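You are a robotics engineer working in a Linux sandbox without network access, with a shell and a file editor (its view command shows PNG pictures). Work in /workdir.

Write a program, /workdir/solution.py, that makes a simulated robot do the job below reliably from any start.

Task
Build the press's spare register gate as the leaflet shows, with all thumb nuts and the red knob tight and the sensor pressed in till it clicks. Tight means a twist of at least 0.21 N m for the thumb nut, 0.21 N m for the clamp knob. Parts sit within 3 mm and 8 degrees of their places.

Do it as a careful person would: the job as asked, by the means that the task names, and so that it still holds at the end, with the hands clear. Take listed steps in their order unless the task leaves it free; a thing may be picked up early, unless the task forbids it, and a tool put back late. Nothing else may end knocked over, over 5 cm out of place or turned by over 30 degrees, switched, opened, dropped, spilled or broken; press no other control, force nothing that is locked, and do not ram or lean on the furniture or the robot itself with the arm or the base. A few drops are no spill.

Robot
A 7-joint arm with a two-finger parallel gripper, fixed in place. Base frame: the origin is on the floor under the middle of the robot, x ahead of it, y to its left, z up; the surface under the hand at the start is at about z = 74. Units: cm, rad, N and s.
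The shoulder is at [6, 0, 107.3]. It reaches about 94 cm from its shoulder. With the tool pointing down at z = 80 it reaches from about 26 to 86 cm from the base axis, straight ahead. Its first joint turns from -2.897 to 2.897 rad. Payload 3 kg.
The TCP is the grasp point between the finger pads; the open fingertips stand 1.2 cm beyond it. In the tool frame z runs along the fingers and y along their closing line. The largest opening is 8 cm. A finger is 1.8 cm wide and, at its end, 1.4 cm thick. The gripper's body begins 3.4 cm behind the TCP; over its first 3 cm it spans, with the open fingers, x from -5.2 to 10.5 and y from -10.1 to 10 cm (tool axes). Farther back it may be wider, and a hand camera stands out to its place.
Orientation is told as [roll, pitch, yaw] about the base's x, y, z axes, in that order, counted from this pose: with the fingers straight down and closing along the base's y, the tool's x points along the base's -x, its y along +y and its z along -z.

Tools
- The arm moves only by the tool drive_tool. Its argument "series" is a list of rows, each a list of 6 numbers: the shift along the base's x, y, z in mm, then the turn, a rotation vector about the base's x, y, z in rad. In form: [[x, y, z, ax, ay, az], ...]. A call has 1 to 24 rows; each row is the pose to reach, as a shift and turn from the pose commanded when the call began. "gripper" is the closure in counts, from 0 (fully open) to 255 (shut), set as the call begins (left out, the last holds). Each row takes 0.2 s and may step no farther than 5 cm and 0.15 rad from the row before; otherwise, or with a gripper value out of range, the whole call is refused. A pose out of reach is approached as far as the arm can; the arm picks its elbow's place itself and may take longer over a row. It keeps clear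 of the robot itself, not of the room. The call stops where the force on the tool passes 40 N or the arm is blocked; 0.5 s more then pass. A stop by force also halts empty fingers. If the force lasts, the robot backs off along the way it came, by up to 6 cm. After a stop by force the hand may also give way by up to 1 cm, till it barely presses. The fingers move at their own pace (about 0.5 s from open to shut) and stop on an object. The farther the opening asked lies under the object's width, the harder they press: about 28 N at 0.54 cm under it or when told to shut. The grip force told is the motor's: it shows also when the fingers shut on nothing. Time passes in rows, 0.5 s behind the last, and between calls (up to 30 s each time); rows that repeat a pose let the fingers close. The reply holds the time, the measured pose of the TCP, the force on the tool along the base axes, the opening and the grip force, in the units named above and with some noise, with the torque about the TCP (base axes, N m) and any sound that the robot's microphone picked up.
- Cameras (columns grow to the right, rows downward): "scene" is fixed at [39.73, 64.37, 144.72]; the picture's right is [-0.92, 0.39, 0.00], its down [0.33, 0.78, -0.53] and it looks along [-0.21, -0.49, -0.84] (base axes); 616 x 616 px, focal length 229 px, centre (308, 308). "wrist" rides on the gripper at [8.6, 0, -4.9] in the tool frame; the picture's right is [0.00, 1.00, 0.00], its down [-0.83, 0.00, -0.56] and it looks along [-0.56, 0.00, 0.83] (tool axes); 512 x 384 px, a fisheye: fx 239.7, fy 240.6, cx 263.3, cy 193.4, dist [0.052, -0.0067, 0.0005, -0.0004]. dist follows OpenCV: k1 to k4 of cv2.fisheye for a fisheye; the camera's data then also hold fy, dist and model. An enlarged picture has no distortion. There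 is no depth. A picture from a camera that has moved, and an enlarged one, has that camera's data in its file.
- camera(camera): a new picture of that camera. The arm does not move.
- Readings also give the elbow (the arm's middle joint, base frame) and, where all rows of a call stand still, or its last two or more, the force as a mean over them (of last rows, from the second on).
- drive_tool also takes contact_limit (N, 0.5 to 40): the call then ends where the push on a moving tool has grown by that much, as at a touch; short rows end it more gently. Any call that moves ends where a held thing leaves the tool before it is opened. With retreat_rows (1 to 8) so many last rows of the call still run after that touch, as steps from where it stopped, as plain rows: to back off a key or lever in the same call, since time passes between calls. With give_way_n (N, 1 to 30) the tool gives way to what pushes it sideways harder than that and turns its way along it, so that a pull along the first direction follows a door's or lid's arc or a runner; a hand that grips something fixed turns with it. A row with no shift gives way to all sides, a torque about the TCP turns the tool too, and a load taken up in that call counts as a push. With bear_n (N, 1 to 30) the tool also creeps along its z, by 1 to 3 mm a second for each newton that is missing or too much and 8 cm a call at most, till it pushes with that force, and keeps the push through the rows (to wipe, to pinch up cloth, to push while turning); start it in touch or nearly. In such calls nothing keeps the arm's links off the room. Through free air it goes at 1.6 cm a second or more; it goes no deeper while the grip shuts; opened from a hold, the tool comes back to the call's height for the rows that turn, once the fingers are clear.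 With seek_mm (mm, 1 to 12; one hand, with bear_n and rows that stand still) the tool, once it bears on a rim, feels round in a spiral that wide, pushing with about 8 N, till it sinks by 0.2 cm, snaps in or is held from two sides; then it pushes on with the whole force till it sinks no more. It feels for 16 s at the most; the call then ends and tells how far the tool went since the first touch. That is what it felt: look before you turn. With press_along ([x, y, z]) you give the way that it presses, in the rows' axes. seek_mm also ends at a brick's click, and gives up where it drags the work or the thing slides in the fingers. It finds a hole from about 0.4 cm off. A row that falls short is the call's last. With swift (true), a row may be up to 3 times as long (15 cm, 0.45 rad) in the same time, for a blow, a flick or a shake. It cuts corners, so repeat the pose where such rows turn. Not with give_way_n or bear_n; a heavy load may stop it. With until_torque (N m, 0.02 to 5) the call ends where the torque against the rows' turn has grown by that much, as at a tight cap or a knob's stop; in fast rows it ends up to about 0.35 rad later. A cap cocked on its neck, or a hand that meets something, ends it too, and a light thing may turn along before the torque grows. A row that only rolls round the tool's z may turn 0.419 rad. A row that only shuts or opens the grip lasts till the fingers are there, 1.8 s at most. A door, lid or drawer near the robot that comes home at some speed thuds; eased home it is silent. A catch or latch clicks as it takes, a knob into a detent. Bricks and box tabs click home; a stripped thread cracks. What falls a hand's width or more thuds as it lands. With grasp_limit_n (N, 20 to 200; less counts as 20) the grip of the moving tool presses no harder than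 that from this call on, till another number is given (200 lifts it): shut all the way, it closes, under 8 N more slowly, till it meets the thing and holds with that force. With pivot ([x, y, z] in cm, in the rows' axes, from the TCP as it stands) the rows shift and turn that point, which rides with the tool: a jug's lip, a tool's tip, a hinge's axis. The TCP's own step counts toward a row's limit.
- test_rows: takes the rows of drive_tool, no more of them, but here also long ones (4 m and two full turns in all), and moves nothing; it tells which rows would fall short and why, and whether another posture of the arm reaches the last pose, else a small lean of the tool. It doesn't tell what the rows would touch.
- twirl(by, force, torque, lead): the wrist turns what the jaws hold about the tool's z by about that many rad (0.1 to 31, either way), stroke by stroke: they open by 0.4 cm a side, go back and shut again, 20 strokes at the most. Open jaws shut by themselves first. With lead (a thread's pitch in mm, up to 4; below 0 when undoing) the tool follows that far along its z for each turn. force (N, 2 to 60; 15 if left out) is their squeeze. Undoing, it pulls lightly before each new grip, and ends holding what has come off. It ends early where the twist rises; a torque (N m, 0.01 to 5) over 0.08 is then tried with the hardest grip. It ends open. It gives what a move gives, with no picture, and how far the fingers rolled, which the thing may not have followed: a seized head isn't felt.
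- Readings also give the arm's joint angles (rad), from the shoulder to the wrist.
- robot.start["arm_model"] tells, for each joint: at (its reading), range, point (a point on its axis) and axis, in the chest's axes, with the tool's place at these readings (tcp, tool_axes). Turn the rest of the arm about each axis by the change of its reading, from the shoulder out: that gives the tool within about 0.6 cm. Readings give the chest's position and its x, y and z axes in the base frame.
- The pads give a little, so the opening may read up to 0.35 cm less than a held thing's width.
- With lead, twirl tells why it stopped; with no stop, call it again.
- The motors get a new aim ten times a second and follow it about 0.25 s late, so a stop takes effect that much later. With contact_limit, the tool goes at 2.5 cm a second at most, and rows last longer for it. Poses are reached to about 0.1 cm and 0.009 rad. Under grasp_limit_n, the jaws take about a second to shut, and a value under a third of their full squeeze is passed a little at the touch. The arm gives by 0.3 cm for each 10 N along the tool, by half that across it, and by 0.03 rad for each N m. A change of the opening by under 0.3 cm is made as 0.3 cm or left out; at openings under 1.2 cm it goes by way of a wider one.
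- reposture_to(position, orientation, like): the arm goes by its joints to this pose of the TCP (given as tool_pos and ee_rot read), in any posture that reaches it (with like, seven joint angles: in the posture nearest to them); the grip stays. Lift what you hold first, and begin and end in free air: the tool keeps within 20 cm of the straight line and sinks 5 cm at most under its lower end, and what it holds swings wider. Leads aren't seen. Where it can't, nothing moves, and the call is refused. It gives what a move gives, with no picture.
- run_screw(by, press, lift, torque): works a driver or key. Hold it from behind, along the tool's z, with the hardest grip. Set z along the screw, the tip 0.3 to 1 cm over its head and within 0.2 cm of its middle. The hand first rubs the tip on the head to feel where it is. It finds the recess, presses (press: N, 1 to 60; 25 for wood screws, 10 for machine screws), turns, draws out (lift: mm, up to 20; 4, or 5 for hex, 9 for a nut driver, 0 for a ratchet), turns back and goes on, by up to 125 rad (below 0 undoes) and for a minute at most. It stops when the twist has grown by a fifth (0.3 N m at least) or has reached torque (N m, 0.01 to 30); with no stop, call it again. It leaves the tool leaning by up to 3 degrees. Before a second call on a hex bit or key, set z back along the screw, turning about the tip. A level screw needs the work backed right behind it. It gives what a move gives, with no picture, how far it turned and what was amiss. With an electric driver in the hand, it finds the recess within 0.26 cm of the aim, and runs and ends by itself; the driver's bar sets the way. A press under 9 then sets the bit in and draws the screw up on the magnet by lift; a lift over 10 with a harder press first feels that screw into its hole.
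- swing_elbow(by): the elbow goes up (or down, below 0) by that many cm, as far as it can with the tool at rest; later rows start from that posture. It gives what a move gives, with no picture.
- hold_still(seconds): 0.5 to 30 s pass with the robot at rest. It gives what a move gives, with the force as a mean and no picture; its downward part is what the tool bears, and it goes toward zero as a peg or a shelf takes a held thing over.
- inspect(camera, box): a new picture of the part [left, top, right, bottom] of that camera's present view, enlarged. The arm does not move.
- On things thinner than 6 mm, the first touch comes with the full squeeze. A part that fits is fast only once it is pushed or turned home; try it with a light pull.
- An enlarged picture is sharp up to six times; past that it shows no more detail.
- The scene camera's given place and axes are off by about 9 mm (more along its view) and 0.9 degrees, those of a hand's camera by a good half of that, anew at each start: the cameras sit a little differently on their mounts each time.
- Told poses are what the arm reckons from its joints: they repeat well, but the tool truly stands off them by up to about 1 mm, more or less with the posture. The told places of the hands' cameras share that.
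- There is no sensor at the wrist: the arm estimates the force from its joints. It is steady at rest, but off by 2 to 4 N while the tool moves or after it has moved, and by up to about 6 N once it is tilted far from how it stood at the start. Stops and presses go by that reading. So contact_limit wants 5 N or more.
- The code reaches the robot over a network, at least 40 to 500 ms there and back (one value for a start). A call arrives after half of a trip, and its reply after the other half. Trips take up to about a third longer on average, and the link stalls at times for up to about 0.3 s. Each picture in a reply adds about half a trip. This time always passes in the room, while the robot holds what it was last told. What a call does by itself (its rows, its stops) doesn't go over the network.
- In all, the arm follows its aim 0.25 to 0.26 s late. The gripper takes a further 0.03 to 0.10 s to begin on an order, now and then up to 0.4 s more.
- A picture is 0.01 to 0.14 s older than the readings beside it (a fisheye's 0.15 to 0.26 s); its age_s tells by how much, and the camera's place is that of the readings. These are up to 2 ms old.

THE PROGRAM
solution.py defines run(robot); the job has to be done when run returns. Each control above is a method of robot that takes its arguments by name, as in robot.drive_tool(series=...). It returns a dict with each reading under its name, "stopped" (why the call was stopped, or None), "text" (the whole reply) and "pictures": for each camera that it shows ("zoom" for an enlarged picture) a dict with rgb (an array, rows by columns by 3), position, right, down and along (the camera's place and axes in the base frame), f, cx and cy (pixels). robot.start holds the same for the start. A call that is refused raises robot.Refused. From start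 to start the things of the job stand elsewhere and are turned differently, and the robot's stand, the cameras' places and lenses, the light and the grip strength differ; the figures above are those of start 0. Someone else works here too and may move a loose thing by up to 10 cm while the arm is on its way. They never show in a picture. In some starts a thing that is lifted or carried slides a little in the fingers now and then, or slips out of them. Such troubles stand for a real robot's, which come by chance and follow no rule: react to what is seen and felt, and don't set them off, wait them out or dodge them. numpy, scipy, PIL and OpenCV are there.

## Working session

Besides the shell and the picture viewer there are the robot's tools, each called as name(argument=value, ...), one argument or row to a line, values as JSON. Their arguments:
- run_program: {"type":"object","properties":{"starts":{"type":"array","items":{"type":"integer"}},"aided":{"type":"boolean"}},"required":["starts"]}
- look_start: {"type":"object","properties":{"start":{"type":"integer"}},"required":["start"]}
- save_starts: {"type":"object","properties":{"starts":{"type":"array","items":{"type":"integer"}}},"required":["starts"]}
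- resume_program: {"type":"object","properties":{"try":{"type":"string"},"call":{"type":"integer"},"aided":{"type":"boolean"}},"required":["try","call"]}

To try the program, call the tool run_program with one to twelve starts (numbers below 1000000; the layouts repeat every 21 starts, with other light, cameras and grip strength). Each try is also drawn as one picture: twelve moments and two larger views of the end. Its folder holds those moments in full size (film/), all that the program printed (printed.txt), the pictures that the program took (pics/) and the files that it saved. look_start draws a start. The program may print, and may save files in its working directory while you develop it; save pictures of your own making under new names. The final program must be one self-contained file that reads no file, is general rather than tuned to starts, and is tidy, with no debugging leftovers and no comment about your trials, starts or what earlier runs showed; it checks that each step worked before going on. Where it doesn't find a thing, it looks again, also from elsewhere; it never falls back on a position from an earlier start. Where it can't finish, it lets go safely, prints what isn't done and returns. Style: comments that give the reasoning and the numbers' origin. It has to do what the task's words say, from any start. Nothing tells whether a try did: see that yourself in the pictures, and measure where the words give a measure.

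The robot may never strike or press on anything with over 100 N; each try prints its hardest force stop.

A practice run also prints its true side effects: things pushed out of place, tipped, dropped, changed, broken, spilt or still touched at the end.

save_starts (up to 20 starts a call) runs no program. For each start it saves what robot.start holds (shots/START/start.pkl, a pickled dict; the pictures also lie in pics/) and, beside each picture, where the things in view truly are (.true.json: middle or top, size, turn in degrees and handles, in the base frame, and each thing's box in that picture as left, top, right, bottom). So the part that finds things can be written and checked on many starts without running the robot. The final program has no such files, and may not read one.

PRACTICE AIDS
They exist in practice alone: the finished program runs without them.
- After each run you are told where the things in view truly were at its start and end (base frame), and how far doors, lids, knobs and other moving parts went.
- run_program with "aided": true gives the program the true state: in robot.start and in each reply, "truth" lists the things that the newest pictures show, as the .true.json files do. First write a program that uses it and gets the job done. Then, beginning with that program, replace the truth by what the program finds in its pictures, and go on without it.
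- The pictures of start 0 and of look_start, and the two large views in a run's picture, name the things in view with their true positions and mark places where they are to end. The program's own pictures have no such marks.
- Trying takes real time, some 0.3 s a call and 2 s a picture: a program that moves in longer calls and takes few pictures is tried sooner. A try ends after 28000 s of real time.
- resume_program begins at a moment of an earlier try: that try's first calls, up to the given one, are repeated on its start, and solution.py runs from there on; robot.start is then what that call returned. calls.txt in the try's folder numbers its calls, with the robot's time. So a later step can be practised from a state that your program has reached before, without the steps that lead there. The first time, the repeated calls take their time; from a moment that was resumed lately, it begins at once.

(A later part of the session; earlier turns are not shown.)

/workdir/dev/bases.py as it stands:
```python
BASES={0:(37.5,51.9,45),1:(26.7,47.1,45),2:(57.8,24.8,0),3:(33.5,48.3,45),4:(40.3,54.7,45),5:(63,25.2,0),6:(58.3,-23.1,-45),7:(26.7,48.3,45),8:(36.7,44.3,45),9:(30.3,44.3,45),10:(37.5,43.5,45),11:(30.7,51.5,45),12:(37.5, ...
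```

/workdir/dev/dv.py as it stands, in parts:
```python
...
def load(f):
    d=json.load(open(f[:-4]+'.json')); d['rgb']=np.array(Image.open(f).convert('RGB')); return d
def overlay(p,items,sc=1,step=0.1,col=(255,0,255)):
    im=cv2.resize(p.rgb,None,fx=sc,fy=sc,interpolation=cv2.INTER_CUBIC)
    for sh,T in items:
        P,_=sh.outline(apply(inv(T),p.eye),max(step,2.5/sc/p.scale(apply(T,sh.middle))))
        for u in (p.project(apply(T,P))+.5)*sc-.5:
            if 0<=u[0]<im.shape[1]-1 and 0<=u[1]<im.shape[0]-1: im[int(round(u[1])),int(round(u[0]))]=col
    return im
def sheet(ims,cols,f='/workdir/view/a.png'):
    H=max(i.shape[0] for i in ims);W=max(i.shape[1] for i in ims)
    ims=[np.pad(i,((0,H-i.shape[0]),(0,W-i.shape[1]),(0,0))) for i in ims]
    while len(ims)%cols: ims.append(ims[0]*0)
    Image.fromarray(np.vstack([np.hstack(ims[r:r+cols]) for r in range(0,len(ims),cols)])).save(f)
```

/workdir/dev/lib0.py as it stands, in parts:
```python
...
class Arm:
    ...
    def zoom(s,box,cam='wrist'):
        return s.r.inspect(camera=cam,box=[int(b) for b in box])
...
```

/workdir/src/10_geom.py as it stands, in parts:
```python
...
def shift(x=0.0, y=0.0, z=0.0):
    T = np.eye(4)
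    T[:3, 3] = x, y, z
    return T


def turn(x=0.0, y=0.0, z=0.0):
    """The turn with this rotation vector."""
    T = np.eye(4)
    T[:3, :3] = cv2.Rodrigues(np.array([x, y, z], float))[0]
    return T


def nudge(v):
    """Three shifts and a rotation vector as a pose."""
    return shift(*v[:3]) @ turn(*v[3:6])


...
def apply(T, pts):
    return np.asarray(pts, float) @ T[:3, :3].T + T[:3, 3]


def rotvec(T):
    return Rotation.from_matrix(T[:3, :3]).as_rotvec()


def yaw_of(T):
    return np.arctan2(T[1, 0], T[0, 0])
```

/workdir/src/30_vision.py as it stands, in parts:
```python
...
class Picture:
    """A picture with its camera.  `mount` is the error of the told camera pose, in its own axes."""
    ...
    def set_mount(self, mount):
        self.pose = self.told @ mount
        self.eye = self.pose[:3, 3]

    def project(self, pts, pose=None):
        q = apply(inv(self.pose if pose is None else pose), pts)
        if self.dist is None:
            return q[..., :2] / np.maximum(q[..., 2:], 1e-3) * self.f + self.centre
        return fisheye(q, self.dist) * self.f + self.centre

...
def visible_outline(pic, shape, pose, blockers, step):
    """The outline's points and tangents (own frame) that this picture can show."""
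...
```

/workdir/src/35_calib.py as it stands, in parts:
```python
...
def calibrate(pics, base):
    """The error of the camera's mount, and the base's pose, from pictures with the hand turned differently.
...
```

```bash
cd /workdir && cat src/30_vision.py src/35_calib.py dev/dv.py dev/t8.py dev/lib0.py
```

```text
# ---------------------------------------------------------------- pictures
class Picture:
    """A picture with its camera.  `mount` is the error of the told camera pose, in its own axes."""

    def __init__(self, data, mount):
        self.rgb = data["rgb"]
        self.height, self.width = self.rgb.shape[:2]
        self.told = shift(*data["position"])
        self.told[:3, :3] = Rotation.from_matrix(np.c_[data["right"], data["down"], data["along"]]).as_matrix()
        self.f = np.array([data["f"], data.get("fy", data["f"])])
        self.centre = np.array([data["cx"], data["cy"]]) - 0.5
        self.dist = data["dist"] if data.get("model") == "fisheye" else None
        self.set_mount(mount)
        # The root evens out the grain between light and dark areas.
        self.soft = cv2.GaussianBlur(np.sqrt(self.rgb.astype(np.float32)), (0, 0), 0.8)
        self.grain = np.median(norm(self.soft[::3, 1:] - self.soft[::3, :-1], axis=2))
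        self.hand = []                  # (shape, pose) of the fingers and of what they held
        self.maps = {}

    def set_mount(self, mount):
        self.pose = self.told @ mount
        self.eye = self.pose[:3, 3]

    def project(self, pts, pose=None):
        q = apply(inv(self.pose if pose is None else pose), pts)
        if self.dist is None:
            return q[..., :2] / np.maximum(q[..., 2:], 1e-3) * self.f + self.centre
        return fisheye(q, self.dist) * self.f + self.centre

    def inside(self, px, margin=0):
        ok = ((px >= margin) & (px <= np.array([self.width, self.height]) - 1 - margin)).all(-1)
        if self.dist is not None:
            ok &= norm(px - self.centre, axis=-1) < LENS_RADIUS
        return ok

    def sample(self, image, px):
        px = px.astype(np.float32)
        return cv2.remap(image, px[..., 0], px[..., 1], cv2.INTER_LINEAR, borderMode=cv2.BORDER_REPLICATE)

    def ground(self, px, height):
        """Where the ray through a pixel meets that height."""
        xy = (np.asarray(px, float) - self.centre) / self.f
        if self.dist is not None:
            xy = cv2.fisheye.undistortPoints(xy.reshape(1, 1, 2), np.eye(3), np.array(self.dist)).ravel()
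        ray = self.pose[:3, :3] @ (*xy, 1)
        return self.eye + ray * (height - self.eye[2]) / min(ray[2], -1e-3)

    def scale(self, point):
        """Pixels per cm at that point."""
        return self.f[0] / norm(point - self.eye)


def fisheye(q, k):
    r = np.maximum(np.hypot(q[..., 0], q[..., 1]), 1e-9)
    a = np.arctan2(r, q[..., 2])
    return q[..., :2] * (a * (1 + k[0] * a ** 2 + k[1] * a ** 4 + k[2] * a ** 6 + k[3] * a ** 8) / r)[..., None]


def tones(soft):
    """Log brightness, blueness and greenness: light and colour cast only add constants to these."""
    r, g, b = np.moveaxis(2 * np.log(soft + 0.7), -1, 0)
    return np.stack([(r + g + b) / 3, b - r, g - (r + b) / 2], -1)


# ---------------------------------------------------------------- fitting outlines to edges
def visible_outline(pic, shape, pose, blockers, step):
    """The outline's points and tangents (own frame) that this picture can show."""
    pts, tans = shape.outline(apply(inv(pose), pic.eye), step)
    world = apply(pose, pts)
    keep = pic.inside(pic.project(world), 4) & (apply(inv(pic.pose), world)[:, 2] > 1)
    for other, at in list(blockers) + pic.hand:
        if other is not shape or norm(at[:3, 3] - pose[:3, 3]) > 1.5:
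            back = inv(at)
            keep[keep] = ~other.hides(apply(back, world[keep]), apply(back, pic.eye), other.slack)
    return pts[keep], tans[keep]


def normals(pic, pose, pts, tans):
    px = pic.project(apply(pose, pts))
    along = pic.project(apply(pose, pts + 0.01 * tans)) - px
    along /= norm(along, axis=1, keepdims=True) + 1e-9
    return px, along, np.c_[-along[:, 1], along[:, 0]]


def nearest_edges(pic, px, along, across, window):
    """For each point, the offset (px) and weight of the best edge across the outline."""
    pitch = max(0.5, window / 16)
    steps = np.arange(-window - 2 * pitch, window + 2.01 * pitch, pitch)
    rays = px[:, None] + across[:, None] * steps[:, None]
    profile = sum(pic.sample(pic.soft, rays + k * along[:, None]) for k in (-3, -1, 1, 3)) / 4
    slope = norm(profile[:, 2:] - profile[:, :-2], axis=2) / (2 * pitch)
    a, b, c, steps = slope[:, :-2], slope[:, 1:-1], slope[:, 2:], steps[2:-2]
    peak = (b >= a) & (b > c) & (b > max(0.12, 1.5 * pic.grain))
    merit = np.where(peak, np.minimum(b, 0.8) * np.exp(-1.4 * (steps / window) ** 2), 0)
    k = merit.argmax(1)
    a, b, c = (v[np.arange(len(k)), k] for v in (a, b, c))
    offset = steps[k] + 0.5 * pitch * (a - c) / np.minimum(a - 2 * b + c, -1e-6)
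    return offset, np.where(merit.max(1) > 0, np.minimum(b / 0.6, 1), 0)


def fit(shape, pose, pics, sigma, windows, blockers=(), axes=None):
    """Moves a shape till its outline lies on the pictures' edges.

    sigma is the doubt in the given pose: shifts and turns about the shape's middle in `axes`
    (the robot's if None).  windows are the search widths in cm, one for each round.
    Returns the pose and the share of the outline that lies on an edge.
    """
    frame = np.eye(4) if axes is None else axes.copy()
    frame[:3, 3] = apply(pose, shape.middle)
    local = inv(frame) @ pose
    sigma = np.maximum(sigma, 1e-5)
    x, support = np.zeros(6), 0.0
    for width in windows:
        now = frame @ nudge(x) @ local
        rows = []
        for pic in pics:
            scale = pic.scale(frame[:3, 3])
            pts, tans = visible_outline(pic, shape, now, blockers, max(4 / scale, shape.size / 150))
            if len(pts) < 6:
                continue
            px, along, across = normals(pic, now, pts, tans)
            window = max(2.5, width * scale)
            offset, weight = nearest_edges(pic, px, along, across, window)
            slopes = [((pic.project(apply(frame @ nudge(x + d) @ local, pts)) - px) * across).sum(1) / 1e-4
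                      for d in 1e-4 * np.eye(6)]
            # An edge is placed to about half a pixel, and never better than its bevel of 0.15 mm.
            noise = np.hypot(0.5, 0.015 * scale)
            rows.append(np.c_[np.array(slopes).T / noise, offset / noise, weight,
                              np.full(len(pts), max(1.2, window / noise / 3))])
        if not rows:
            return pose, 0.0
        rows = np.vstack(rows)
        J, offset, weight, spread = rows[:, :6], rows[:, 6], rows[:, 7], rows[:, 8]
        step = np.zeros(6)
        for _ in range(6):
            # Neighbours on one edge err alike, so ten of them count as one measurement.
            w = 0.1 * weight / (1 + ((offset - J @ step) / spread) ** 2) ** 2
            step = np.linalg.solve(J.T @ (J * w[:, None]) + np.diag(sigma ** -2.0), J.T @ (w * offset) - x / sigma ** 2)
        x = x + step
        support = np.mean(np.minimum(2 * weight, 1) * (np.abs(offset - J @ step) < 2.5))
    return frame @ nudge(x) @ local, support


def edge_maps(pic, shrink):
    """Edge strength for eight directions in the picture made smaller, spread by a pixel."""
    if shrink not in pic.maps:
        small = cv2.resize(pic.soft, None, fx=1 / shrink, fy=1 / shrink, interpolation=cv2.INTER_AREA)
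        gx, gy = (cv2.Sobel(small, -1, *d, scale=1 / 8) for d in ((1, 0), (0, 1)))
        power = [norm(gx * np.cos(a) + gy * np.sin(a), axis=2) for a in np.arange(8) * np.pi / 8]
        clear = [np.tanh(np.maximum(power[k] - 1.5 * power[(k + 4) % 8] - 0.05, 0) / 0.4) for k in range(8)]
        pic.maps[shrink] = np.array([cv2.GaussianBlur(c, (0, 0), 0.6) for c in clear], np.float32)
    return pic.maps[shrink]


def search(shape, poses, pic, reach, blockers=(), cell=0.12):
    """Slides the outline of each pose over the picture, up to `reach` cm; the best come first."""
    middle = apply(poses[0], shape.middle)
    scale = pic.scale(middle)
    shrink = max(1, int(round(scale * cell)))
    r = int(np.ceil(reach * scale / shrink))
    maps = np.pad(edge_maps(pic, shrink), ((0, 0), (r + 1, r + 1), (r + 1, r + 1)))
    found = []
    for pose in poses:
        pts, tans = visible_outline(pic, shape, pose, blockers, shape.size / 22)
        if len(pts) < 12:
            continue
        px, _, across = normals(pic, pose, pts, tans)
        way = np.round(np.arctan2(across[:, 1], across[:, 0]) / (np.pi / 8)).astype(int) % 8
        at = np.round((px + 0.5) / shrink - 0.5).astype(int) + 1
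        votes = sum(maps[k, v:v + 2 * r + 1, u:u + 2 * r + 1] for k, (u, v) in zip(way, at))
        v, u = np.unravel_index(votes.argmax(), votes.shape)
        moved = pic.ground(pic.project(apply(pose, shape.middle)) + shrink * np.array([u - r, v - r]),
                           apply(pose, shape.middle)[2])
        found.append((votes[v, u] / (len(pts) + 10), shift(*(moved - apply(pose, shape.middle))) @ pose))
    return sorted(found, key=lambda f: -f[0])


# ---------------------------------------------------------------- the base and the camera's mount
FLAT = np.array([1, 1, 0.05, 0.002, 0.002, 0.1])      # doubt in the pose of a thing that lies on a known top


def spot_base(pic):
    """Rough poses of the base from the two blue belts on its feed table, the likeliest first."""
    cell = 0.5
    xs, ys = (np.arange(c - 60, c + 60, cell) for c in pic.eye[:2])
    px = pic.project(np.stack(np.broadcast_arrays(xs[None], ys[:, None], BENCH + 3.6), -1))
    seen = pic.inside(px)
    top = tones(pic.sample(pic.soft, px))[..., 1:]
    blue, green = np.moveaxis(np.where(seen[..., None], top, np.median(top[seen], 0)).astype(np.float32), -1, 0)
    k = np.arange(-32, 33) * cell
    found = []
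    for yaw in np.radians(np.arange(0, 360, 6)):
        x = k[None] * np.cos(yaw) + k[:, None] * np.sin(yaw) - 7.8
        y = np.abs(k[:, None] * np.cos(yaw) - k[None] * np.sin(yaw))
        grey = (x > -12.3) & (x < 6) & (y < np.where(x < -3.3, 12, 8))
        belt = grey & (x < -3.1) & (y > 3.8) & (y < 6.2)
        share = belt.sum() / grey.sum()
        mean = (grey / grey.sum()).astype(np.float32)
        contrast = cv2.filter2D(blue, -1, (belt / belt.sum() - mean).astype(np.float32))
        spread = sum(cv2.filter2D(c * c, -1, mean) - cv2.filter2D(c, -1, mean) ** 2 for c in (blue, green))
        match = contrast * np.sqrt(share / (1 - share) / (np.maximum(spread, 0) + 0.03 ** 2))
        i, j = np.unravel_index(match.argmax(), match.shape)
        found.append((match[i, j], shift(xs[j], ys[i], BENCH) @ turn(z=yaw) @ shift(x=7.8)))
    found.sort(key=lambda f: -f[0])
    fits = [fit(BASE, pose, [pic], FLAT, (1.0, 0.7, 0.5, 0.3)) for match, pose in found[:8] if match > 0.5]
    return sorted(fits, key=lambda f: -f[1])


def calibrate(pics, base):
    """The error of the camera's mount, and the base's pose, from pictures with the hand turned differently.

    The base stands still, so whatever makes it seem to move from picture to picture is the mount's error.
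    """
    views = []
    for pic in pics:
        tries = search(BASE, [base @ turn(z=a) for a in np.radians((-3, -1.5, 0, 1.5, 3))], pic, 3.0, cell=0.2)
        fits = [fit(BASE, pose, [pic], np.array([1, 1, 1, 0.02, 0.02, 0.03]), (0.6, 0.4, 0.3, 0.2, 0.1, 0.1))
                for _, pose in tries[:2]]
        pose, support = max(fits, key=lambda f: f[1], default=(None, 0))
        if support > 0.5:
            pts = visible_outline(pic, BASE, pose, (), 1.5)[0]
            views.append((pic, pts, pic.project(apply(pose, pts))))
    if len(views) < len(pics) - 1:
        return None

    def misfit(x):
        mount, pose = nudge(x[:6]), base @ nudge(x[6:])
        out = [(pic.project(apply(pose, pts), pic.told @ mount) - px).ravel() * 3 / np.sqrt(len(pts))
               for pic, pts, px in views]
        # The mount's stated error, a level base, and the bench's height to the arm's accuracy.
        return np.concatenate(out + [x[:3] / 0.6, x[3:6] / 0.012, x[9:11] / 0.002, [(pose[2, 3] - BENCH) / ZS]])

    best = least_squares(misfit, np.zeros(12), x_scale=[1, 1, 1, 0.03, 0.03, 0.03] * 2)
    return nudge(best.x[:6]), base @ nudge(best.x[6:]), np.sqrt(2 * best.cost / len(views)) / 3
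import json, glob, sys, time, pickle, os
from PIL import Image
for f in sorted(glob.glob('/workdir/src/[0-8]*.py')): exec(compile(open(f).read(),f,'exec'))
np.set_printoptions(suppress=True,linewidth=200,precision=3)
def load(f):
    d=json.load(open(f[:-4]+'.json')); d['rgb']=np.array(Image.open(f).convert('RGB')); return d
def overlay(p,items,sc=1,step=0.1,col=(255,0,255)):
    im=cv2.resize(p.rgb,None,fx=sc,fy=sc,interpolation=cv2.INTER_CUBIC)
    for sh,T in items:
        P,_=sh.outline(apply(inv(T),p.eye),max(step,2.5/sc/p.scale(apply(T,sh.middle))))
        for u in (p.project(apply(T,P))+.5)*sc-.5:
            if 0<=u[0]<im.shape[1]-1 and 0<=u[1]<im.shape[0]-1: im[int(round(u[1])),int(round(u[0]))]=col
    return im
def sheet(ims,cols,f='/workdir/view/a.png'):
    H=max(i.shape[0] for i in ims);W=max(i.shape[1] for i in ims)
    ims=[np.pad(i,((0,H-i.shape[0]),(0,W-i.shape[1]),(0,0))) for i in ims]
    while len(ims)%cols: ims.append(ims[0]*0)
    Image.fromarray(np.vstack([np.hstack(ims[r:r+cols]) for r in range(0,len(ims),cols)])).save(f)
from dv import *
import dv
from bases import BASES
out={}
for s in range(10):
    fs=sorted(glob.glob(f'../runs/008_start{s}/pics/*zoom.png'))
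    t=time.time()
    r=spot_base(Picture(load(f'../runs/008_start{s}/pics/000_wrist.png'),np.eye(4)))
    print(s,[(round(f[1],2),f[0][:2,3].round(1),round(np.degrees(yaw_of(f[0])))) for f in r[:1]+r[-1:]],round(time.time()-t,1))
    x,y,a=BASES[s]; B=shift(x,y,74)@turn(0,0,np.radians(a))
    pics=[Picture(load(f),np.eye(4)) for f in fs[:6]]
    for dv.ZS in (10,0.1):
        t=time.time();M,P,e=calibrate(pics,B)
        print('   ',M[:3,3],rotvec(M),P[:3,3],rotvec(P),round(e,2),round(time.time()-t,1),round(pics[0].grain,3))
    out[s]=M,P
pickle.dump(out,open('cal008.pkl','wb'))
import numpy as np, cv2, time, pickle, json
from scipy.spatial.transform import Rotation as Rot
R0=np.diag([-1.,1,-1])
def rpy(r,p,y): return Rot.from_euler('xyz',[r,p,y]).as_matrix()@R0
class Arm:
    def __init__(s,robot):
        s.r=robot; s.take(robot.start)
    def take(s,d):
        s.d=d
        if 'tool_pos' in d:
            s.p=np.array(d['tool_pos']); s.R=rpy(*d['ee_rot'])
        return d
    def go(s,p,R=None,step=4.0,rstep=0.13,**kw):
        R=s.R if R is None else R
        while True:
            dp=np.array(p,float)-s.p; rv=Rot.from_matrix(R@s.R.T).as_rotvec()
            n=int(max(1,np.ceil(np.linalg.norm(dp)/step),np.ceil(np.linalg.norm(rv)/rstep)))
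            rows=[list(map(float,np.r_[dp*10*k/n,rv*k/n])) for k in range(1,min(n,24)+1)]
            d=s.take(s.r.drive_tool(series=rows,**kw))
            if n<=24 or d['stopped']: return d
    def zoom(s,box,cam='wrist'):
        return s.r.inspect(camera=cam,box=[int(b) for b in box])
CAM_P=np.array([8.6,0,-4.9]); 
CAM_R=np.array([[0,1,0],[-0.8267,0,-0.5627],[-0.5627,0,0.8267]]).T   # columns right, down, along in tool axes
def fish_px(pc,f=239.7,fy=240.6,cx=263.3,cy=193.4,k=(0.052,-0.0067,0.0005,-0.0004)):
    r=np.hypot(pc[0],pc[1]); th=np.arctan2(r,pc[2]); td=th*(1+k[0]*th**2+k[1]*th**4+k[2]*th**6+k[3]*th**8)
    s=td/max(r,1e-9); return np.array([cx+f*pc[0]*s,cy+fy*pc[1]*s])
def view(a,target,dist,yaw,tilt=0.0,up=0.0):
    """camera at dist from target; tool pitched by tilt; target 'up' rad above the optical axis"""
    R=Rot.from_euler('z',yaw).as_matrix()@Rot.from_euler('y',tilt).as_matrix()@R0
    ray=R@CAM_R@np.array([0,-np.sin(up),np.cos(up)])
    p=np.array(target)-ray*dist-R@CAM_P
    return p,R
def shot(a,target,half):
    pc=CAM_R.T@(a.R.T@(np.array(target)-a.p)-CAM_P); u=fish_px(pc)
    b=[u[0]-half,u[1]-half,u[0]+half,u[1]+half]
    b=np.clip(b,0,[512,384,512,384])
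    return a.zoom(b)
def settle(a,t=0.6):
    a.take(a.r.hold_still(seconds=t))
```

View /workdir/start0/pics/000_scene.png

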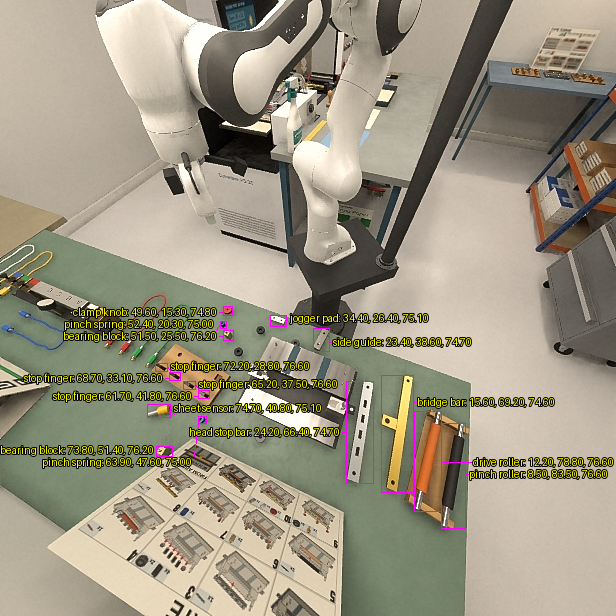

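```bash
cd /workdir && ls view runs runs/008_start1 runs/008_start1/pics runs/004_start16/pics runs/005_start16/pics shots/1 shots/1/pics; cat runs/008_start1/calls.txt | head -40; cat runs/008_start1/pics/*zoom.json | head -60; cat solution.py
```

```text
runs:
002_start1
003_start16
004_start16
005_start16
006_start16
007_start16
008_start0
008_start1
008_start2
008_start3
008_start4
008_start5
008_start6
008_start7
008_start8
008_start9
009_start16
010_start9

runs/004_start16/pics:
000_scene.json
000_scene.png
000_wrist.json
000_wrist.png
002_wrist.json
002_wrist.png
003_zoom.json
003_zoom.png
004_zoom.json
004_zoom.png
005_zoom.json
005_zoom.png
006_zoom.json
006_zoom.png
007_zoom.json
007_zoom.png

runs/005_start16/pics:
000_scene.json
000_scene.png
000_wrist.json
000_wrist.png
002_zoom.json
002_zoom.png
003_zoom.json
003_zoom.png
004_zoom.json
004_zoom.png
005_zoom.json
005_zoom.png
006_zoom.json
006_zoom.png
007_zoom.json
007_zoom.png
008_zoom.json
008_zoom.png
009_zoom.json
009_zoom.png
012_wrist.json
012_wrist.png
013_zoom.json
013_zoom.png
014_zoom.json
014_zoom.png
018_wrist.json
018_wrist.png
019_zoom.json
019_zoom.png

runs/008_start1:
calls.txt
film
film.png
pics
printed.txt
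solution.py

runs/008_start1/pics:
000_scene.json
000_scene.png
000_wrist.json
000_wrist.png
003_zoom.json
003_zoom.png
007_zoom.json
007_zoom.png
011_zoom.json
011_zoom.png
014_zoom.json
014_zoom.png
018_zoom.json
018_zoom.png
022_zoom.json
022_zoom.png
025_zoom.json
025_zoom.png
029_zoom.json
029_zoom.png
030_wrist.json
030_wrist.png
033_zoom.json
033_zoom.png
037_zoom.json
037_zoom.png
040_zoom.json
040_zoom.png
044_zoom.json
044_zoom.png
045_wrist.json
045_wrist.png
048_zoom.json
048_zoom.png

shots/1:
pics
start.pkl

shots/1/pics:
000_scene.json
000_scene.png
000_scene.true.json
000_wrist.json
000_wrist.png
000_wrist.true.json

view:
a.png
b.png
leaf.png
leaf2.png
m_scene.png
m_wrist.png
1 1.6 s drive_tool
2 2.7 s hold_still
3 2.8 s inspect
4 5.3 s drive_tool
5 6.4 s hold_still
6 6.5 s inspect
7 9.4 s drive_tool
8 10.5 s hold_still
9 10.7 s inspect
10 13.3 s drive_tool
11 14.4 s hold_still
12 14.6 s inspect
13 17.3 s drive_tool
14 18.4 s hold_still
15 18.5 s inspect
16 21.2 s drive_tool
17 22.3 s hold_still
18 22.4 s inspect
19 24.5 s drive_tool
20 25.6 s hold_still
21 25.7 s inspect
22 27.8 s drive_tool
23 28.9 s hold_still
24 29.1 s inspect
25 29.2 s camera
26 30.5 s drive_tool
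27 31.6 s hold_still
28 31.8 s inspect
29 34.4 s drive_tool
30 35.5 s hold_still
31 35.6 s inspect
32 37.9 s drive_tool
33 39.0 s hold_still
34 39.1 s inspect
35 41.5 s drive_tool
36 42.6 s hold_still
37 42.8 s inspect
38 42.9 s camera
39 44.4 s drive_tool
40 45.5 s hold_still
{"position": [15.3, 50.93, 105.65], "right": [0.4027, 0.9153, 0.0013], "down": [0.8053, -0.3549, 0.4748], "along": [0.4351, -0.1902, -0.8801], "f": 396.5, "cx": 256.5, "cy": 313.0, "age_s": 0.18}{"position": [27.03, 47.34, 106.94], "right": [-0.7104, 0.7038, 0.0016], "down": [0.703, 0.7095, 0.0476], "along": [0.0323, 0.035, -0.9988], "f": 395.6, "cx": 256.5, "cy": 315.4, "age_s": 0.197}{"position": [31.6, 36.21, 105.63], "right": [-0.8726, -0.4884, -0.0032], "down": [-0.431, 0.767, 0.4752], "along": [-0.2297, 0.416, -0.8799], "f": 396.5, "cx": 254.1, "cy": 313.2, "age_s": 0.18}{"position": [32.74, 48.06, 106.04], "right": [0.2438, -0.9698, 0.0007], "down": [-0.9118, -0.229, 0.3407], "along": [-0.3303, -0.0838, -0.9401], "f": 395.6, "cx": 256.5, "cy": 315.4, "age_s": 0.197}{"position": [26.69, 45.0, 106.86], "right": [-0.8707, -0.4918, 0.0045], "down": [-0.4856, 0.8611, 0.1504], "along": [-0.0779, 0.1288, -0.9886], "f": 396.3, "cx": 259.1, "cy": 313.2, "age_s": 0.191}{"position": [15.11, 35.54, 106.11], "right": [-0.7089, 0.7053, -0.0017], "down": [0.5831, 0.5874, 0.5613], "along": [0.3969, 0.397, -0.8276], "f": 395.6, "cx": 256.5, "cy": 315.4, "age_s": 0.197}{"position": [-0.16, 55.33, 108.09], "right": [-0.9945, -0.1049, -0.0029], "down": [-0.0936, 0.874, 0.4769], "along": [-0.0475, 0.4745, -0.879], "f": 420.9, "cx": 254.1, "cy": 312.3, "age_s": 0.205}{"position": [16.8, 51.26, 107.35], "right": [-0.71, 0.7042, 0.0031], "down": [0.6023, 0.6051, 0.5206], "along": [0.3647, 0.3715, -0.8538], "f": 419.4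, "cx": 259.1, "cy": 317.1, "age_s": 0.199}{"position": [11.29, 40.26, 110.78], "right": [-0.7059, 0.7084, 0.0024], "down": [0.6951, 0.692, 0.195], "along": [0.1364, 0.1393, -0.9808], "f": 420.1, "cx": 259.1, "cy": 314.8, "age_s": 0.197}{"position": [31.11, 23.26, 110.78], "right": [-0.706, 0.7082, 0.0026], "down": [0.6949, 0.6921, 0.1952], "along": [0.1365, 0.1397, -0.9807], "f": 420.1, "cx": 259.1, "cy": 314.8, "age_s": 0.187}{"position": [40.55, 35.38, 108.12], "right": [-0.7098, 0.7044, -0.0055], "down": [0.6181, 0.6265, 0.4749], "along": [0.338, 0.3336, -0.8801], "f": 420.1, "cx": 254.1, "cy": 314.6, "age_s": 0.187}{"position": [57.5, 18.59, 108.07], "right": [-0.7065, 0.7077, 0.0035], "down": [0.6219, 0.6186, 0.4801], "along": [0.3376, 0.3414, -0.8772], "f": 418.5, "cx": 259.1, "cy": 319.4, "age_s": 0.188}{"position": [48.09, 6.28, 110.75], "right": [-0.7071, 0.7072, -0.0006], "down": [0.6939, 0.6939, 0.1925], "along": [0.1365, 0.1356, -0.9813], "f": 421.0, "cx": 256.5, "cy": 312.4, "age_s": 0.185}import numpy as np, cv2, time, pickle, json
from scipy.spatial.transform import Rotation as Rot
R0=np.diag([-1.,1,-1])
def rpy(r,p,y): return Rot.from_euler('xyz',[r,p,y]).as_matrix()@R0
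class Arm:
    def __init__(s,robot):
        s.r=robot; s.take(robot.start)
    def take(s,d):
        s.d=d
        if 'tool_pos' in d:
            s.p=np.array(d['tool_pos']); s.R=rpy(*d['ee_rot'])
        return d
    def go(s,p,R=None,step=4.0,rstep=0.13,**kw):
        R=s.R if R is None else R
        while True:
            dp=np.array(p,float)-s.p; rv=Rot.from_matrix(R@s.R.T).as_rotvec()
            n=int(max(1,np.ceil(np.linalg.norm(dp)/step),np.ceil(np.linalg.norm(rv)/rstep)))
            rows=[list(map(float,np.r_[dp*10*k/n,rv*k/n])) for k in range(1,min(n,24)+1)]
            d=s.take(s.r.drive_tool(series=rows,**kw))
            if n<=24 or d['stopped']: return d
    def zoom(s,box,cam='wrist'):
        return s.r.inspect(camera=cam,box=[int(b) for b in box])
CAM_P=np.array([8.6,0,-4.9]); 
CAM_R=np.array([[0,1,0],[-0.8267,0,-0.5627],[-0.5627,0,0.8267]]).T   # columns right, down, along in tool axes
def fish_px(pc,f=239.7,fy=240.6,cx=263.3,cy=193.4,k=(0.052,-0.0067,0.0005,-0.0004)):
    r=np.hypot(pc[0],pc[1]); th=np.arctan2(r,pc[2]); td=th*(1+k[0]*th**2+k[1]*th**4+k[2]*th**6+k[3]*th**8)
    s=td/max(r,1e-9); return np.array([cx+f*pc[0]*s,cy+fy*pc[1]*s])
def view(a,target,dist,yaw,tilt=0.0,up=0.0):
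    """camera at dist from target; tool pitched by tilt; target 'up' rad above the optical axis"""
    R=Rot.from_euler('z',yaw).as_matrix()@Rot.from_euler('y',tilt).as_matrix()@R0
    ray=R@CAM_R@np.array([0,-np.sin(up),np.cos(up)])
    p=np.array(target)-ray*dist-R@CAM_P
    return p,R
def shot(a,target,half):
    pc=CAM_R.T@(a.R.T@(np.array(target)-a.p)-CAM_P); u=fish_px(pc)
    b=[u[0]-half,u[1]-half,u[0]+half,u[1]+half]
    b=np.clip(b,0,[512,384,512,384])
    return a.zoom(b)
def settle(a,t=0.6):
    a.take(a.r.hold_still(seconds=t))
def run(robot):
    np.set_printoptions(suppress=True,linewidth=200)
    a=Arm(robot)
    a.go([48,25,100],rpy(0,0,0.3)); settle(a,1)
    ref=np.array([48,25,100.]); q0=np.array(a.d['joint angles'])
    def rep(t): print(t,((a.p-ref)*10).round(1),(np.array(a.d['ee_rot'])-[0,0,.3]).round(3)*1000,((np.array(a.d['joint angles'])-q0)*1000).round(),a.d['time'])
    rep('start')
    def D(rows,**k): a.take(robot.drive_tool(series=[list(map(float,r)) for r in rows],**k))
    c=0
    for s in [1]*7+[-1]*10+[1]*3:
        c+=s; D([[0,0,0,0,0,.002*s]]); rep(f'yaw {c*2}')
    for s in [1]*7+[-1]*10+[1]*3:
        c+=s; D([[.3*s,0,0,0,0,0]]); rep(f'x {c*.3:.1f}')
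    rng=np.random.default_rng(0)
    for t in range(6):
        v=rng.normal(size=6)*[10,10,10,.03,.03,.03]
        D([v]); D([-v]); rep('back')
        settle(a,1); rep(' hold')
        n=14; amp=np.array([2,2,2,.02,.02,.02])
        D([amp*(1-k/n)*np.array([(-1)**k,(-1)**k,0,(-1)**k,(-1)**k,(-1)**k]) for k in range(n+1)]); rep(' dither')
    s=robot.start['pictures']['scene']
    P=s['position']+s['along']*42+s['right']*0
    print(P)
    for k in range(2):
        ray=s['along']; 
        h=np.cross(ray,[0,0,1]); h/=np.linalg.norm(h); z=np.cross(ray,h); z*=-np.sign(z[2])
        y=ray if k==0 else h
        R=np.c_[np.cross(y,z),y,z]
        if R[:,0]@[1,0,0]>0.3 and k==1: R=R@np.diag([-1,-1,1])
        try:
            a.take(robot.reposture_to(position=list(map(float,P+z*6)),orientation=list(map(float,Rot.from_matrix(R@R0).as_euler('xyz')))))
            settle(a); print(a.p,a.d['ee_rot'])
            a.zoom([200,200,416,416],'scene'); pickle.dump((a.p,a.R),open(f'side{k}.pkl','wb'))
        except robot.Refused as e: print(e)
```

```bash
cd /workdir/dev && sed -i 's|/ ZS\]\])|/ 0.1]])|' ../src/35_calib.py && cat > t9.py <<'E'
from dv import *
import dv
from bases import BASES
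ims=[]
for s in (1,5,6,9):
    fs=sorted(glob.glob(f'../runs/008_start{s}/pics/*zoom.png'))
    x,y,a=BASES[s]; B=shift(x,y,74)@turn(0,0,np.radians(a))
    pics=[Picture(load(f),np.eye(4)) for f in fs[:6]]
    M,P,e=calibrate(pics,B)
    print(s,e,M[:3,3],rotvec(M),P[:3,3])
    for p in pics:
        p.set_mount(M)
        Q,sup=fit(BASE,P,[p],np.array([1,1,1,.02,.02,.03]),(0.6,0.4,0.3,0.2,0.1,0.1))
        pts=visible_outline(p,BASE,Q,(),1.5)[0]
        d=p.project(apply(Q,pts))-p.project(apply(P,pts))
        print('   ',round(sup,2),d.mean(0),d.std(0),(inv(P)@Q)[:3,3],rotvec(inv(P)@Q))
        if s==9: ims.append(overlay(p,[(BASE,P)]))
sheet(ims,3)
E
python t9.py
```

```text
1 1.5315877208733062 [ 0.208  0.063 -0.416] [-0.004  0.001 -0.007] [26.355 47.625 73.844]
    0.94 [0.237 0.809] [0.487 0.411] [ 0.029 -0.077 -0.075] [-0.006  0.004 -0.001]
    0.89 [-0.681 -0.042] [0.491 0.353] [ 0.005 -0.048 -0.081] [ 0.002 -0.004 -0.   ]
    0.92 [-0.629  0.171] [0.273 0.29 ] [ 0.065  0.026 -0.053] [ 0.004 -0.002 -0.001]
    0.94 [-0.283 -0.041] [0.573 0.542] [-0.021  0.034 -0.122] [ 0.01   0.002 -0.002]
    0.88 [-0.071 -0.197] [0.364 0.549] [ 0.013 -0.011 -0.101] [ 0.004 -0.003  0.001]
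    0.93 [-0.339  0.437] [0.466 0.326] [ 0.068 -0.034 -0.063] [-0.004 -0.001 -0.001]
5 1.1749807750107906 [-0.31  -0.085 -0.766] [ 0.006  0.002 -0.009] [62.382 25.141 73.855]
    0.94 [-0.604  1.641] [0.518 1.093] [ 0.007 -0.117 -0.014] [ 0.006 -0.     0.001]
    0.89 [-0.991  0.243] [0.54  0.318] [ 0.01  -0.066 -0.06 ] [ 0.009  0.001 -0.001]
    0.89 [0.064 0.073] [0.337 0.161] [-0.018  0.028 -0.048] [0.004 0.004 0.001]
    0.92 [1.063 0.651] [0.344 0.313] [-0.085 -0.037 -0.042] [ 0.001 -0.002  0.   ]
    0.91 [-0.154 -0.228] [0.334 0.346] [-0.01  -0.017 -0.076] [ 0.003  0.004 -0.001]
    0.92 [-0.228  0.722] [0.234 0.289] [ 0.051 -0.012 -0.01 ] [0.003 0.003 0.   ]
6 1.3623165456423278 [-0.007 -0.038  0.92 ] [ 0.006 -0.006  0.004] [ 58.098 -23.019  74.015]
    0.94 [ 0.208 -0.702] [0.497 0.641] [0.005 0.078 0.085] [ 0.004 -0.004  0.002]
    0.92 [0.429 0.03 ] [0.363 0.294] [-0.005  0.031  0.049] [ 0.003  0.004 -0.   ]
    0.91 [0.132 0.013] [0.766 0.27 ] [-0.048  0.005  0.007] [0.002 0.008 0.003]
    0.91 [0.434 0.326] [0.223 0.129] [-0.025 -0.018  0.041] [-0.001  0.     0.   ]
    0.91 [0.254 0.112] [0.196 0.205] [-0.022  0.012  0.024] [-0.003  0.002  0.001]
    0.94 [ 0.626 -0.678] [0.577 0.445] [-0.09   0.058  0.048] [0.006 0.004 0.004]
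9 2.6426814029442185 [ 0.476  0.103 -0.537] [-0.    -0.008  0.009] [30.186 44.278 73.572]
    0.92 [0.851 0.436] [0.434 0.585] [ 0.073 -0.042 -0.111] [-0.002  0.002 -0.   ]
    0.88 [ 1.317 -0.659] [1.027 0.533] [-0.06   0.084 -0.17 ] [-0.01  -0.001 -0.   ]
    0.88 [0.278 2.99 ] [0.879 2.51 ] [ 0.048  0.244 -0.178] [-0.007  0.002 -0.   ]
    0.91 [-1.376  1.223] [1.247 1.339] [-0.041  0.14  -0.197] [-0.001 -0.007 -0.002]
    0.85 [0.592 0.751] [0.876 1.255] [ 0.     0.05  -0.176] [-0.009 -0.007 -0.   ]
    0.91 [1.316 2.172] [0.973 0.814] [ 0.205  0.091 -0.091] [-0.006  0.003 -0.001]
```

View /workdir/view/a.png

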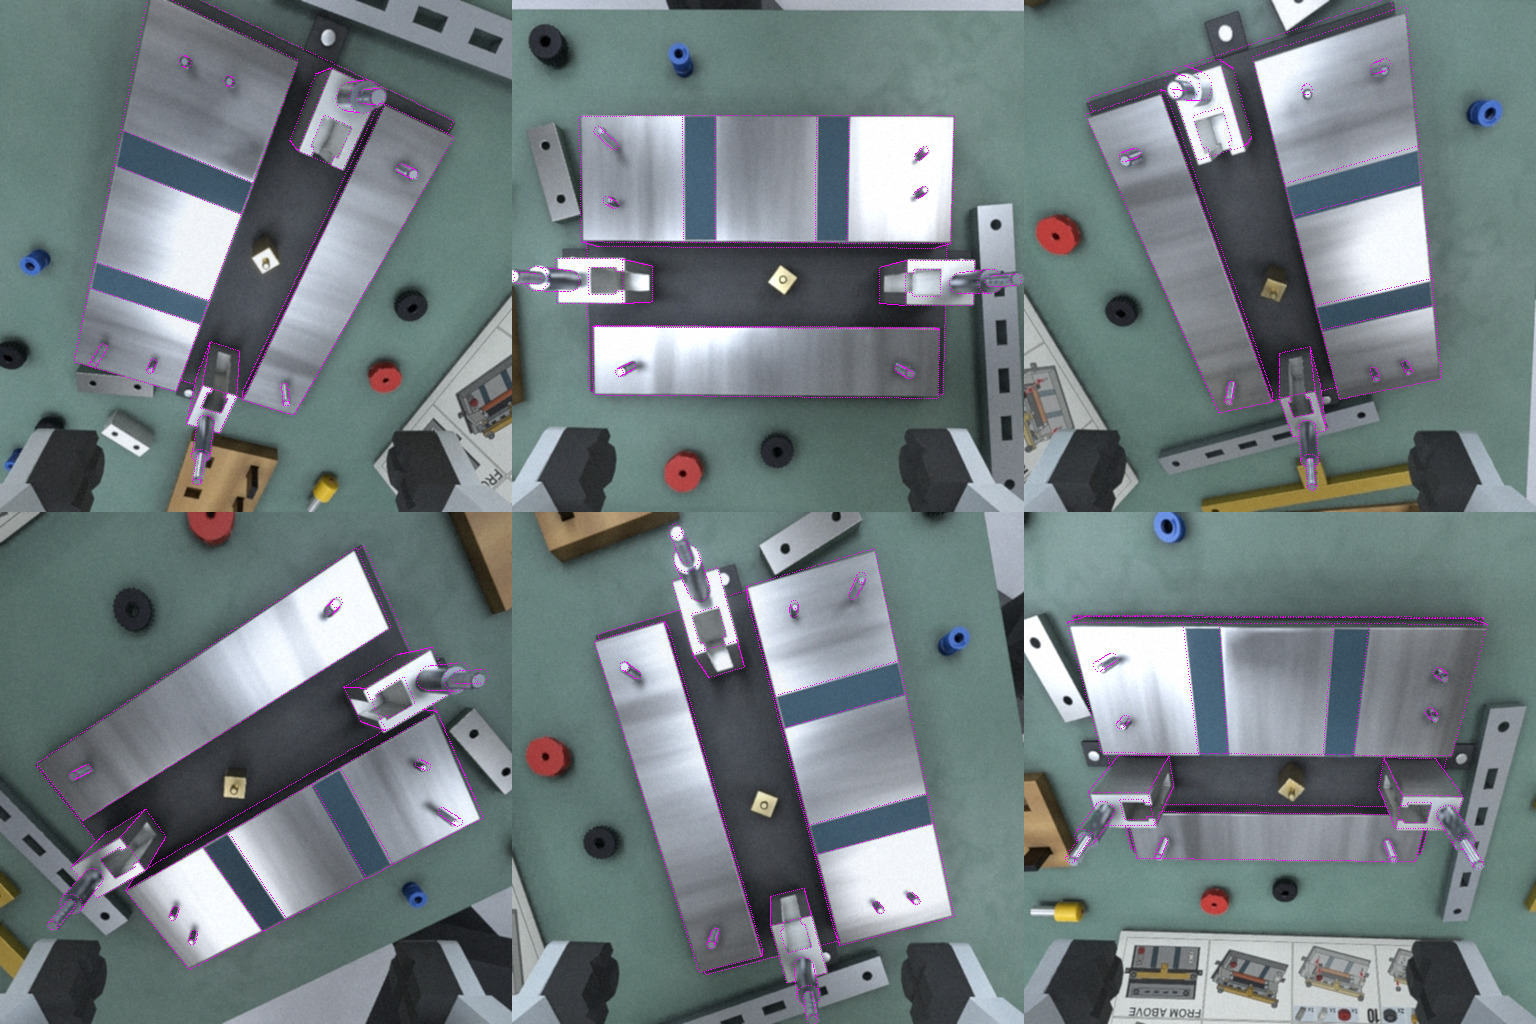

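```bash
cd /workdir/dev && cat > t10.py <<'E'
from dv import *
import dv
from bases import BASES
allv={}
for s in range(10):
    fs=sorted(glob.glob(f'../runs/008_start{s}/pics/*zoom.png'))
    x,y,a=BASES[s]; B=shift(x,y,74)@turn(0,0,np.radians(a))
    pics=[Picture(load(f),np.eye(4)) for f in fs]
    M,P,e=calibrate(pics[:6],B)
    views=[]
    for p in pics[:6]+pics[7:9]:
        p.set_mount(M)
        Q,sup=fit(BASE,P,[p],np.array([1,1,1,.02,.02,.03]),(0.6,0.4,0.3,0.2,0.1,0.1))
        pts=visible_outline(p,BASE,Q,(),1.5)[0]
        views.append((p.told,p.f,p.centre,pts,p.project(apply(Q,pts))))
    allv[s]=(views,M,P)
pickle.dump(allv,open('views008.pkl','wb'))
E
python t10.py; cat > t11.py <<'E'
from dv import *
allv=pickle.load(open('views008.pkl','rb'))
for s,(views,M,P) in allv.items():
    tr=json.load(open(f'../shots/{s}/pics/000_scene.true.json'))
    for name,use in (('rigid',[]),('f',[12]),('worldrot',[13,14,15]),('f+wr',[12,13,14,15])):
        def mis(v):
            x=np.zeros(16); x[:12]=v[:12]; x[use]=v[12:]
            m,p=nudge(x[:6]),P@nudge(x[6:12]); out=[]
            for told,f,c,pts,px in views:
                T=told.copy(); T[:3,:3]=turn(*x[13:16])[:3,:3]@T[:3,:3]
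                q=apply(inv(T@m)@p,pts)
                out.append((q[:,:2]/q[:,2:]*f*(1+x[12])+c-px).ravel()/np.sqrt(len(pts)*len(views)))
            return np.concatenate(out+[x[:3]/60])
        r=least_squares(mis,np.zeros(12+len(use)),x_scale='jac')
        p=P@nudge(r.x[6:12])
        print(s,name.ljust(9),round(np.sqrt(2*r.cost),2),r.x[:3],r.x[3:6]*1000,p[:3,3],(rotvec(inv(turn(z=yaw_of(p)))@p)*1000).round(1),r.x[12:]*1000)
E
python t11.py; cat ../shots/9/pics/000_scene.true.json | head -c 900; python - <<'E'
import pickle
for s in range(10):
    d=pickle.load(open(f'/workdir/shots/{s}/start.pkl','rb')); print(s,d['chest position'],d['chest axes'],d['tool_pos'])
E
```

```text
0 rigid     0.37 [-0.39  -0.416  0.472] [1.416 5.109 0.116] [37.273 51.36  73.937] [-0.2  1.7  0. ] []
0 f         0.37 [-0.389 -0.414  0.451] [1.44  5.076 0.119] [37.273 51.36  73.936] [-0.2  1.6  0. ] [0.855]
0 worldrot  0.35 [-0.376 -0.427  0.47 ] [ 0.951  4.876 -0.378] [37.201 51.354 73.933] [ 1.4  3.  -0. ] [-0.172  2.1   -0.681]
0 f+wr      0.35 [-0.376 -0.427  0.469] [ 0.953  4.875 -0.378] [37.201 51.354 73.933] [ 1.4  3.  -0. ] [ 0.028 -0.171  2.096 -0.681]
1 rigid     0.35 [ 0.185  0.193 -0.533] [-0.729  1.096  5.137] [26.389 47.615 73.893] [ 1.9  2.9 -0. ] []
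1 f         0.35 [ 0.185  0.192 -0.521] [-0.74   1.114  5.135] [26.389 47.615 73.893] [ 1.9  2.9 -0. ] [-0.489]
1 worldrot  0.34 [ 0.192  0.189 -0.533] [-0.847  1.228  4.484] [26.363 47.626 73.89 ] [ 2.9  3.1 -0. ] [ 0.359  0.741 -1.164]
1 f+wr      0.34 [ 0.192  0.187 -0.514] [-0.892  1.247  4.481] [26.359 47.624 73.891] [ 2.9  3.2 -0. ] [-0.743  0.294  0.84  -1.158]
2 rigid     0.35 [-0.022  0.234 -0.275] [ 0.087  1.191 -5.977] [57.702 24.976 73.906] [ 0.4  0.1 -0. ] []
2 f         0.34 [-0.023  0.232 -0.245] [ 0.042  1.24  -5.985] [57.701 24.976 73.908] [ 0.4  0.1 -0. ] [-1.191]
2 worldrot  0.34 [-0.021  0.237 -0.273] [ 0.217  1.317 -6.269] [57.722 24.978 73.906] [ 0.5 -0.5  0. ] [ 0.071 -0.655 -0.566]
2 f+wr      0.34 [-0.021  0.234 -0.247] [ 0.142  1.34  -6.278] [57.717 24.98  73.907] [ 0.6 -0.4  0. ] [-1.031  0.14  -0.509 -0.559]
3 rigid     0.53 [-0.106 -0.505  0.309] [-4.886 -4.39   1.492] [33.532 47.603 73.899] [-1.9  1.1  0. ] []
3 f         0.53 [-0.105 -0.503  0.276] [-4.858 -4.453  1.498] [33.533 47.603 73.897] [-1.9  1.1  0. ] [1.33]
3 worldrot  0.29 [-0.062 -0.525  0.319] [-5.511 -4.16  -1.649] [33.425 47.653 73.885] [ 1.9  1.6 -0. ] [ 1.696  2.984 -5.319]
3 f+wr      0.29 [-0.062 -0.526  0.322] [-5.518 -4.158 -1.65 ] [33.424 47.653 73.885] [ 1.9  1.6 -0. ] [-0.122  1.694  3.002 -5.319]
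4 rigid     0.28 [0.219 0.455 0.083] [ 2.9   -3.201 -0.568] [40.586 54.653 73.896] [ 0.3  2.1 -0. ] []
4 f         0.28 [0.22  0.456 0.066] [ 2.921 -3.232 -0.561] [40.586 54.654 73.895] [ 0.3  2.1 -0. ] [0.67]
4 worldrot  0.27 [0.221 0.455 0.083] [ 2.895 -3.529 -0.136] [40.566 54.688 73.898] [ 1.5  1.7 -0. ] [1.025 0.596 0.772]
4 f+wr      0.27 [0.221 0.457 0.068] [ 2.941 -3.544 -0.125] [40.57  54.689 73.897] [ 1.5  1.7 -0. ] [0.611 1.051 0.488 0.773]
5 rigid     0.35 [-0.158 -0.193 -0.859] [ 4.347 -4.303  0.611] [62.358 25.074 73.893] [-0.4  0.2  0. ] []
5 f         0.35 [-0.158 -0.192 -0.873] [ 4.356 -4.324  0.612] [62.358 25.074 73.893] [-0.4  0.1  0. ] [0.539]
5 worldrot  0.29 [-0.139 -0.206 -0.858] [ 3.902 -4.229 -0.687] [62.307 25.126 73.887] [ 1.4  1.3 -0. ] [ 1.517  1.421 -2.19 ]
5 f+wr      0.28 [-0.139 -0.207 -0.847] [ 3.88  -4.222 -0.691] [62.305 25.127 73.887] [ 1.4  1.4 -0. ] [-0.434  1.551  1.479 -2.189]
6 rigid     0.34 [ 0.036 -0.141  1.071] [ 3.361 -6.823 -5.134] [ 58.1   -22.99   73.916] [-1.1  2.   0. ] []
6 f         0.34 [ 0.037 -0.14   1.058] [ 3.384 -6.846 -5.13 ] [ 58.101 -22.99   73.916] [-1.1  2.   0. ] [0.552]
6 worldrot  0.33 [ 0.042 -0.149  1.068] [ 3.032 -7.139 -4.979] [ 58.104 -22.937  73.915] [ 0.2  2.9 -0. ] [ 1.596 -0.052  0.402]
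6 f+wr      0.33 [ 0.042 -0.149  1.069] [ 3.028 -7.138 -4.979] [ 58.104 -22.937  73.915] [ 0.2  2.9 -0. ] [-0.044  1.601 -0.05   0.402]
7 rigid     0.36 [-0.068  0.119 -0.168] [ 2.212 -5.806 -7.296] [26.569 47.718 73.945] [ 0.7  0.5 -0. ] []
7 f         0.36 [-0.069  0.118 -0.15 ] [ 2.186 -5.776 -7.3  ] [26.569 47.717 73.946] [ 0.7  0.5 -0. ] [-0.711]
7 worldrot  0.35 [-0.06   0.112 -0.169] [ 1.948 -5.922 -7.628] [26.527 47.718 73.942] [ 1.7  1.2 -0. ] [ 0.013  1.251 -0.5  ]
7 f+wr      0.35 [-0.06   0.109 -0.136] [ 1.854 -5.898 -7.642] [26.52  47.717 73.944] [ 1.9  1.3 -0. ] [-1.326 -0.023  1.453 -0.497]
8 rigid     0.32 [-0.355  0.456  0.209] [-1.47   9.677  1.768] [36.988 44.262 73.945] [ 0.7  1.7 -0. ] []
8 f         0.32 [-0.355  0.457  0.207] [-1.468  9.674  1.769] [36.988 44.262 73.945] [ 0.7  1.7 -0. ] [0.077]
8 worldrot  0.28 [-0.338  0.453  0.213] [-1.523  9.327  1.375] [36.932 44.361 73.945] [ 4.3  0.6 -0. ] [ 3.029  1.666 -0.66 ]
8 f+wr      0.28 [-0.338  0.453  0.222] [-1.551  9.334  1.369] [36.93  44.36  73.945] [ 4.4  0.6 -0. ] [-0.354  3.014  1.724 -0.659]
9 rigid     0.3 [ 0.25   0.099 -1.083] [-3.44   0.547 -3.248] [30.123 44.363 73.952] [-0.1  0.5  0. ] []
9 f         0.3 [ 0.25   0.098 -1.076] [-3.449  0.559 -3.249] [30.123 44.363 73.952] [-0.1  0.5  0. ] [-0.297]
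9 worldrot  0.25 [ 0.264  0.086 -1.089] [-3.965 -0.18  -2.771] [30.017 44.396 73.951] [ 3.1  1.8 -0. ] [0.897 3.207 1.006]
9 f+wr      0.25 [ 0.263  0.083 -1.05 ] [-4.061 -0.139 -2.782] [30.009 44.393 73.952] [ 3.2  2.  -0. ] [-1.499  0.812  3.421  1.005]
{"time_s": 0.0, "things": [{"name": "drive roller", "centre": [5.5, 71.3, 76.6], "size": [23.3, 2.4, 2.4], "yaw": 37.0, "tilt": 11, "foot_top_z": [75.2, 78.0], "box": [452, 372, 471, 488]}, {"name": "pinch roller", "centre": [1.9, 76.1, 76.6], "size": [23.3, 2.4, 2.4], "yaw": 37.0, "tilt": 11, "foot_top_z": [75.2, 78.0], "box": [480, 381, 507, 504]}, {"name": "bridge bar", "centre": [11.9, 65.4, 74.6], "size": [29.2, 6.4, 1.2], "yaw": 45.0, "tilt": 0, "foot_top_z": [74.0, 75.2], "box": [400, 359, 440, 503]}, {"name": "head stop bar", "centre": [20.4, 62.1, 74.7], "size": [24.8, 2.8, 1.4], "yaw": 50.0, "tilt": 0, "foot_top_z": [74.0, 75.4], "box": [369, 369, 390, 497]}, {"name": "stop finger", "centre": [52.6, 33.3, 76.6], "size": [2.0, 0.8, 4.0], "yaw": -42.0, "tilt": 0, "foot_top_z": [74.6, 78.6], "box": [191, 379, 205, 388]}, {"name": "stop finger", "centre": [56.8, 29.5, 76.6], "size"0 [-0.0, 0.02, 107.31] [[1.0, 0.0, 0.0], [0.0, 1.0, 0.0], [0.0, 0.0, 1.0]] [42.65, 13.06, 113.18]
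1 [0.0, -0.01, 107.29] [[1.0, 0.0, 0.0], [0.0, 1.0, 0.0], [0.0, 0.0, 1.0]] [37.66, 30.56, 107.38]
2 [-0.02, -0.01, 107.28] [[1.0, 0.0, 0.0], [0.0, 1.0, 0.0], [0.0, 0.0, 1.0]] [39.08, 12.59, 109.35]
3 [0.01, -0.02, 107.29] [[1.0, 0.0, 0.0], [0.0, 1.0, 0.0], [0.0, 0.0, 1.0]] [45.74, 10.89, 105.95]
4 [-0.01, 0.0, 107.3] [[1.0, 0.0, 0.0], [0.0, 1.0, 0.0], [0.0, 0.0, 1.0]] [7.38, 41.1, 105.73]
5 [0.0, 0.01, 107.3] [[1.0, 0.0004, 0.0], [-0.0004, 1.0, 0.0], [0.0, 0.0, 1.0]] [48.72, -3.01, 113.64]
6 [-0.0, 0.01, 107.3] [[1.0, 0.0, 0.0], [0.0, 1.0, 0.0], [0.0, 0.0, 1.0]] [46.15, -14.12, 104.83]
7 [-0.0, -0.0, 107.29] [[1.0, 0.0, 0.0], [0.0, 1.0, 0.0], [0.0, 0.0, 1.0]] [11.35, 43.3, 113.02]
8 [0.01, -0.01, 107.29] [[1.0, 0.0, 0.0], [0.0, 1.0, 0.0], [0.0, 0.0, 1.0]] [51.76, 4.58, 114.27]
9 [0.0, -0.01, 107.32] [[1.0, 0.0, 0.0], [0.0, 1.0, 0.0], [0.0, 0.0, 1.0]] [27.61, 48.68, 112.55]
```

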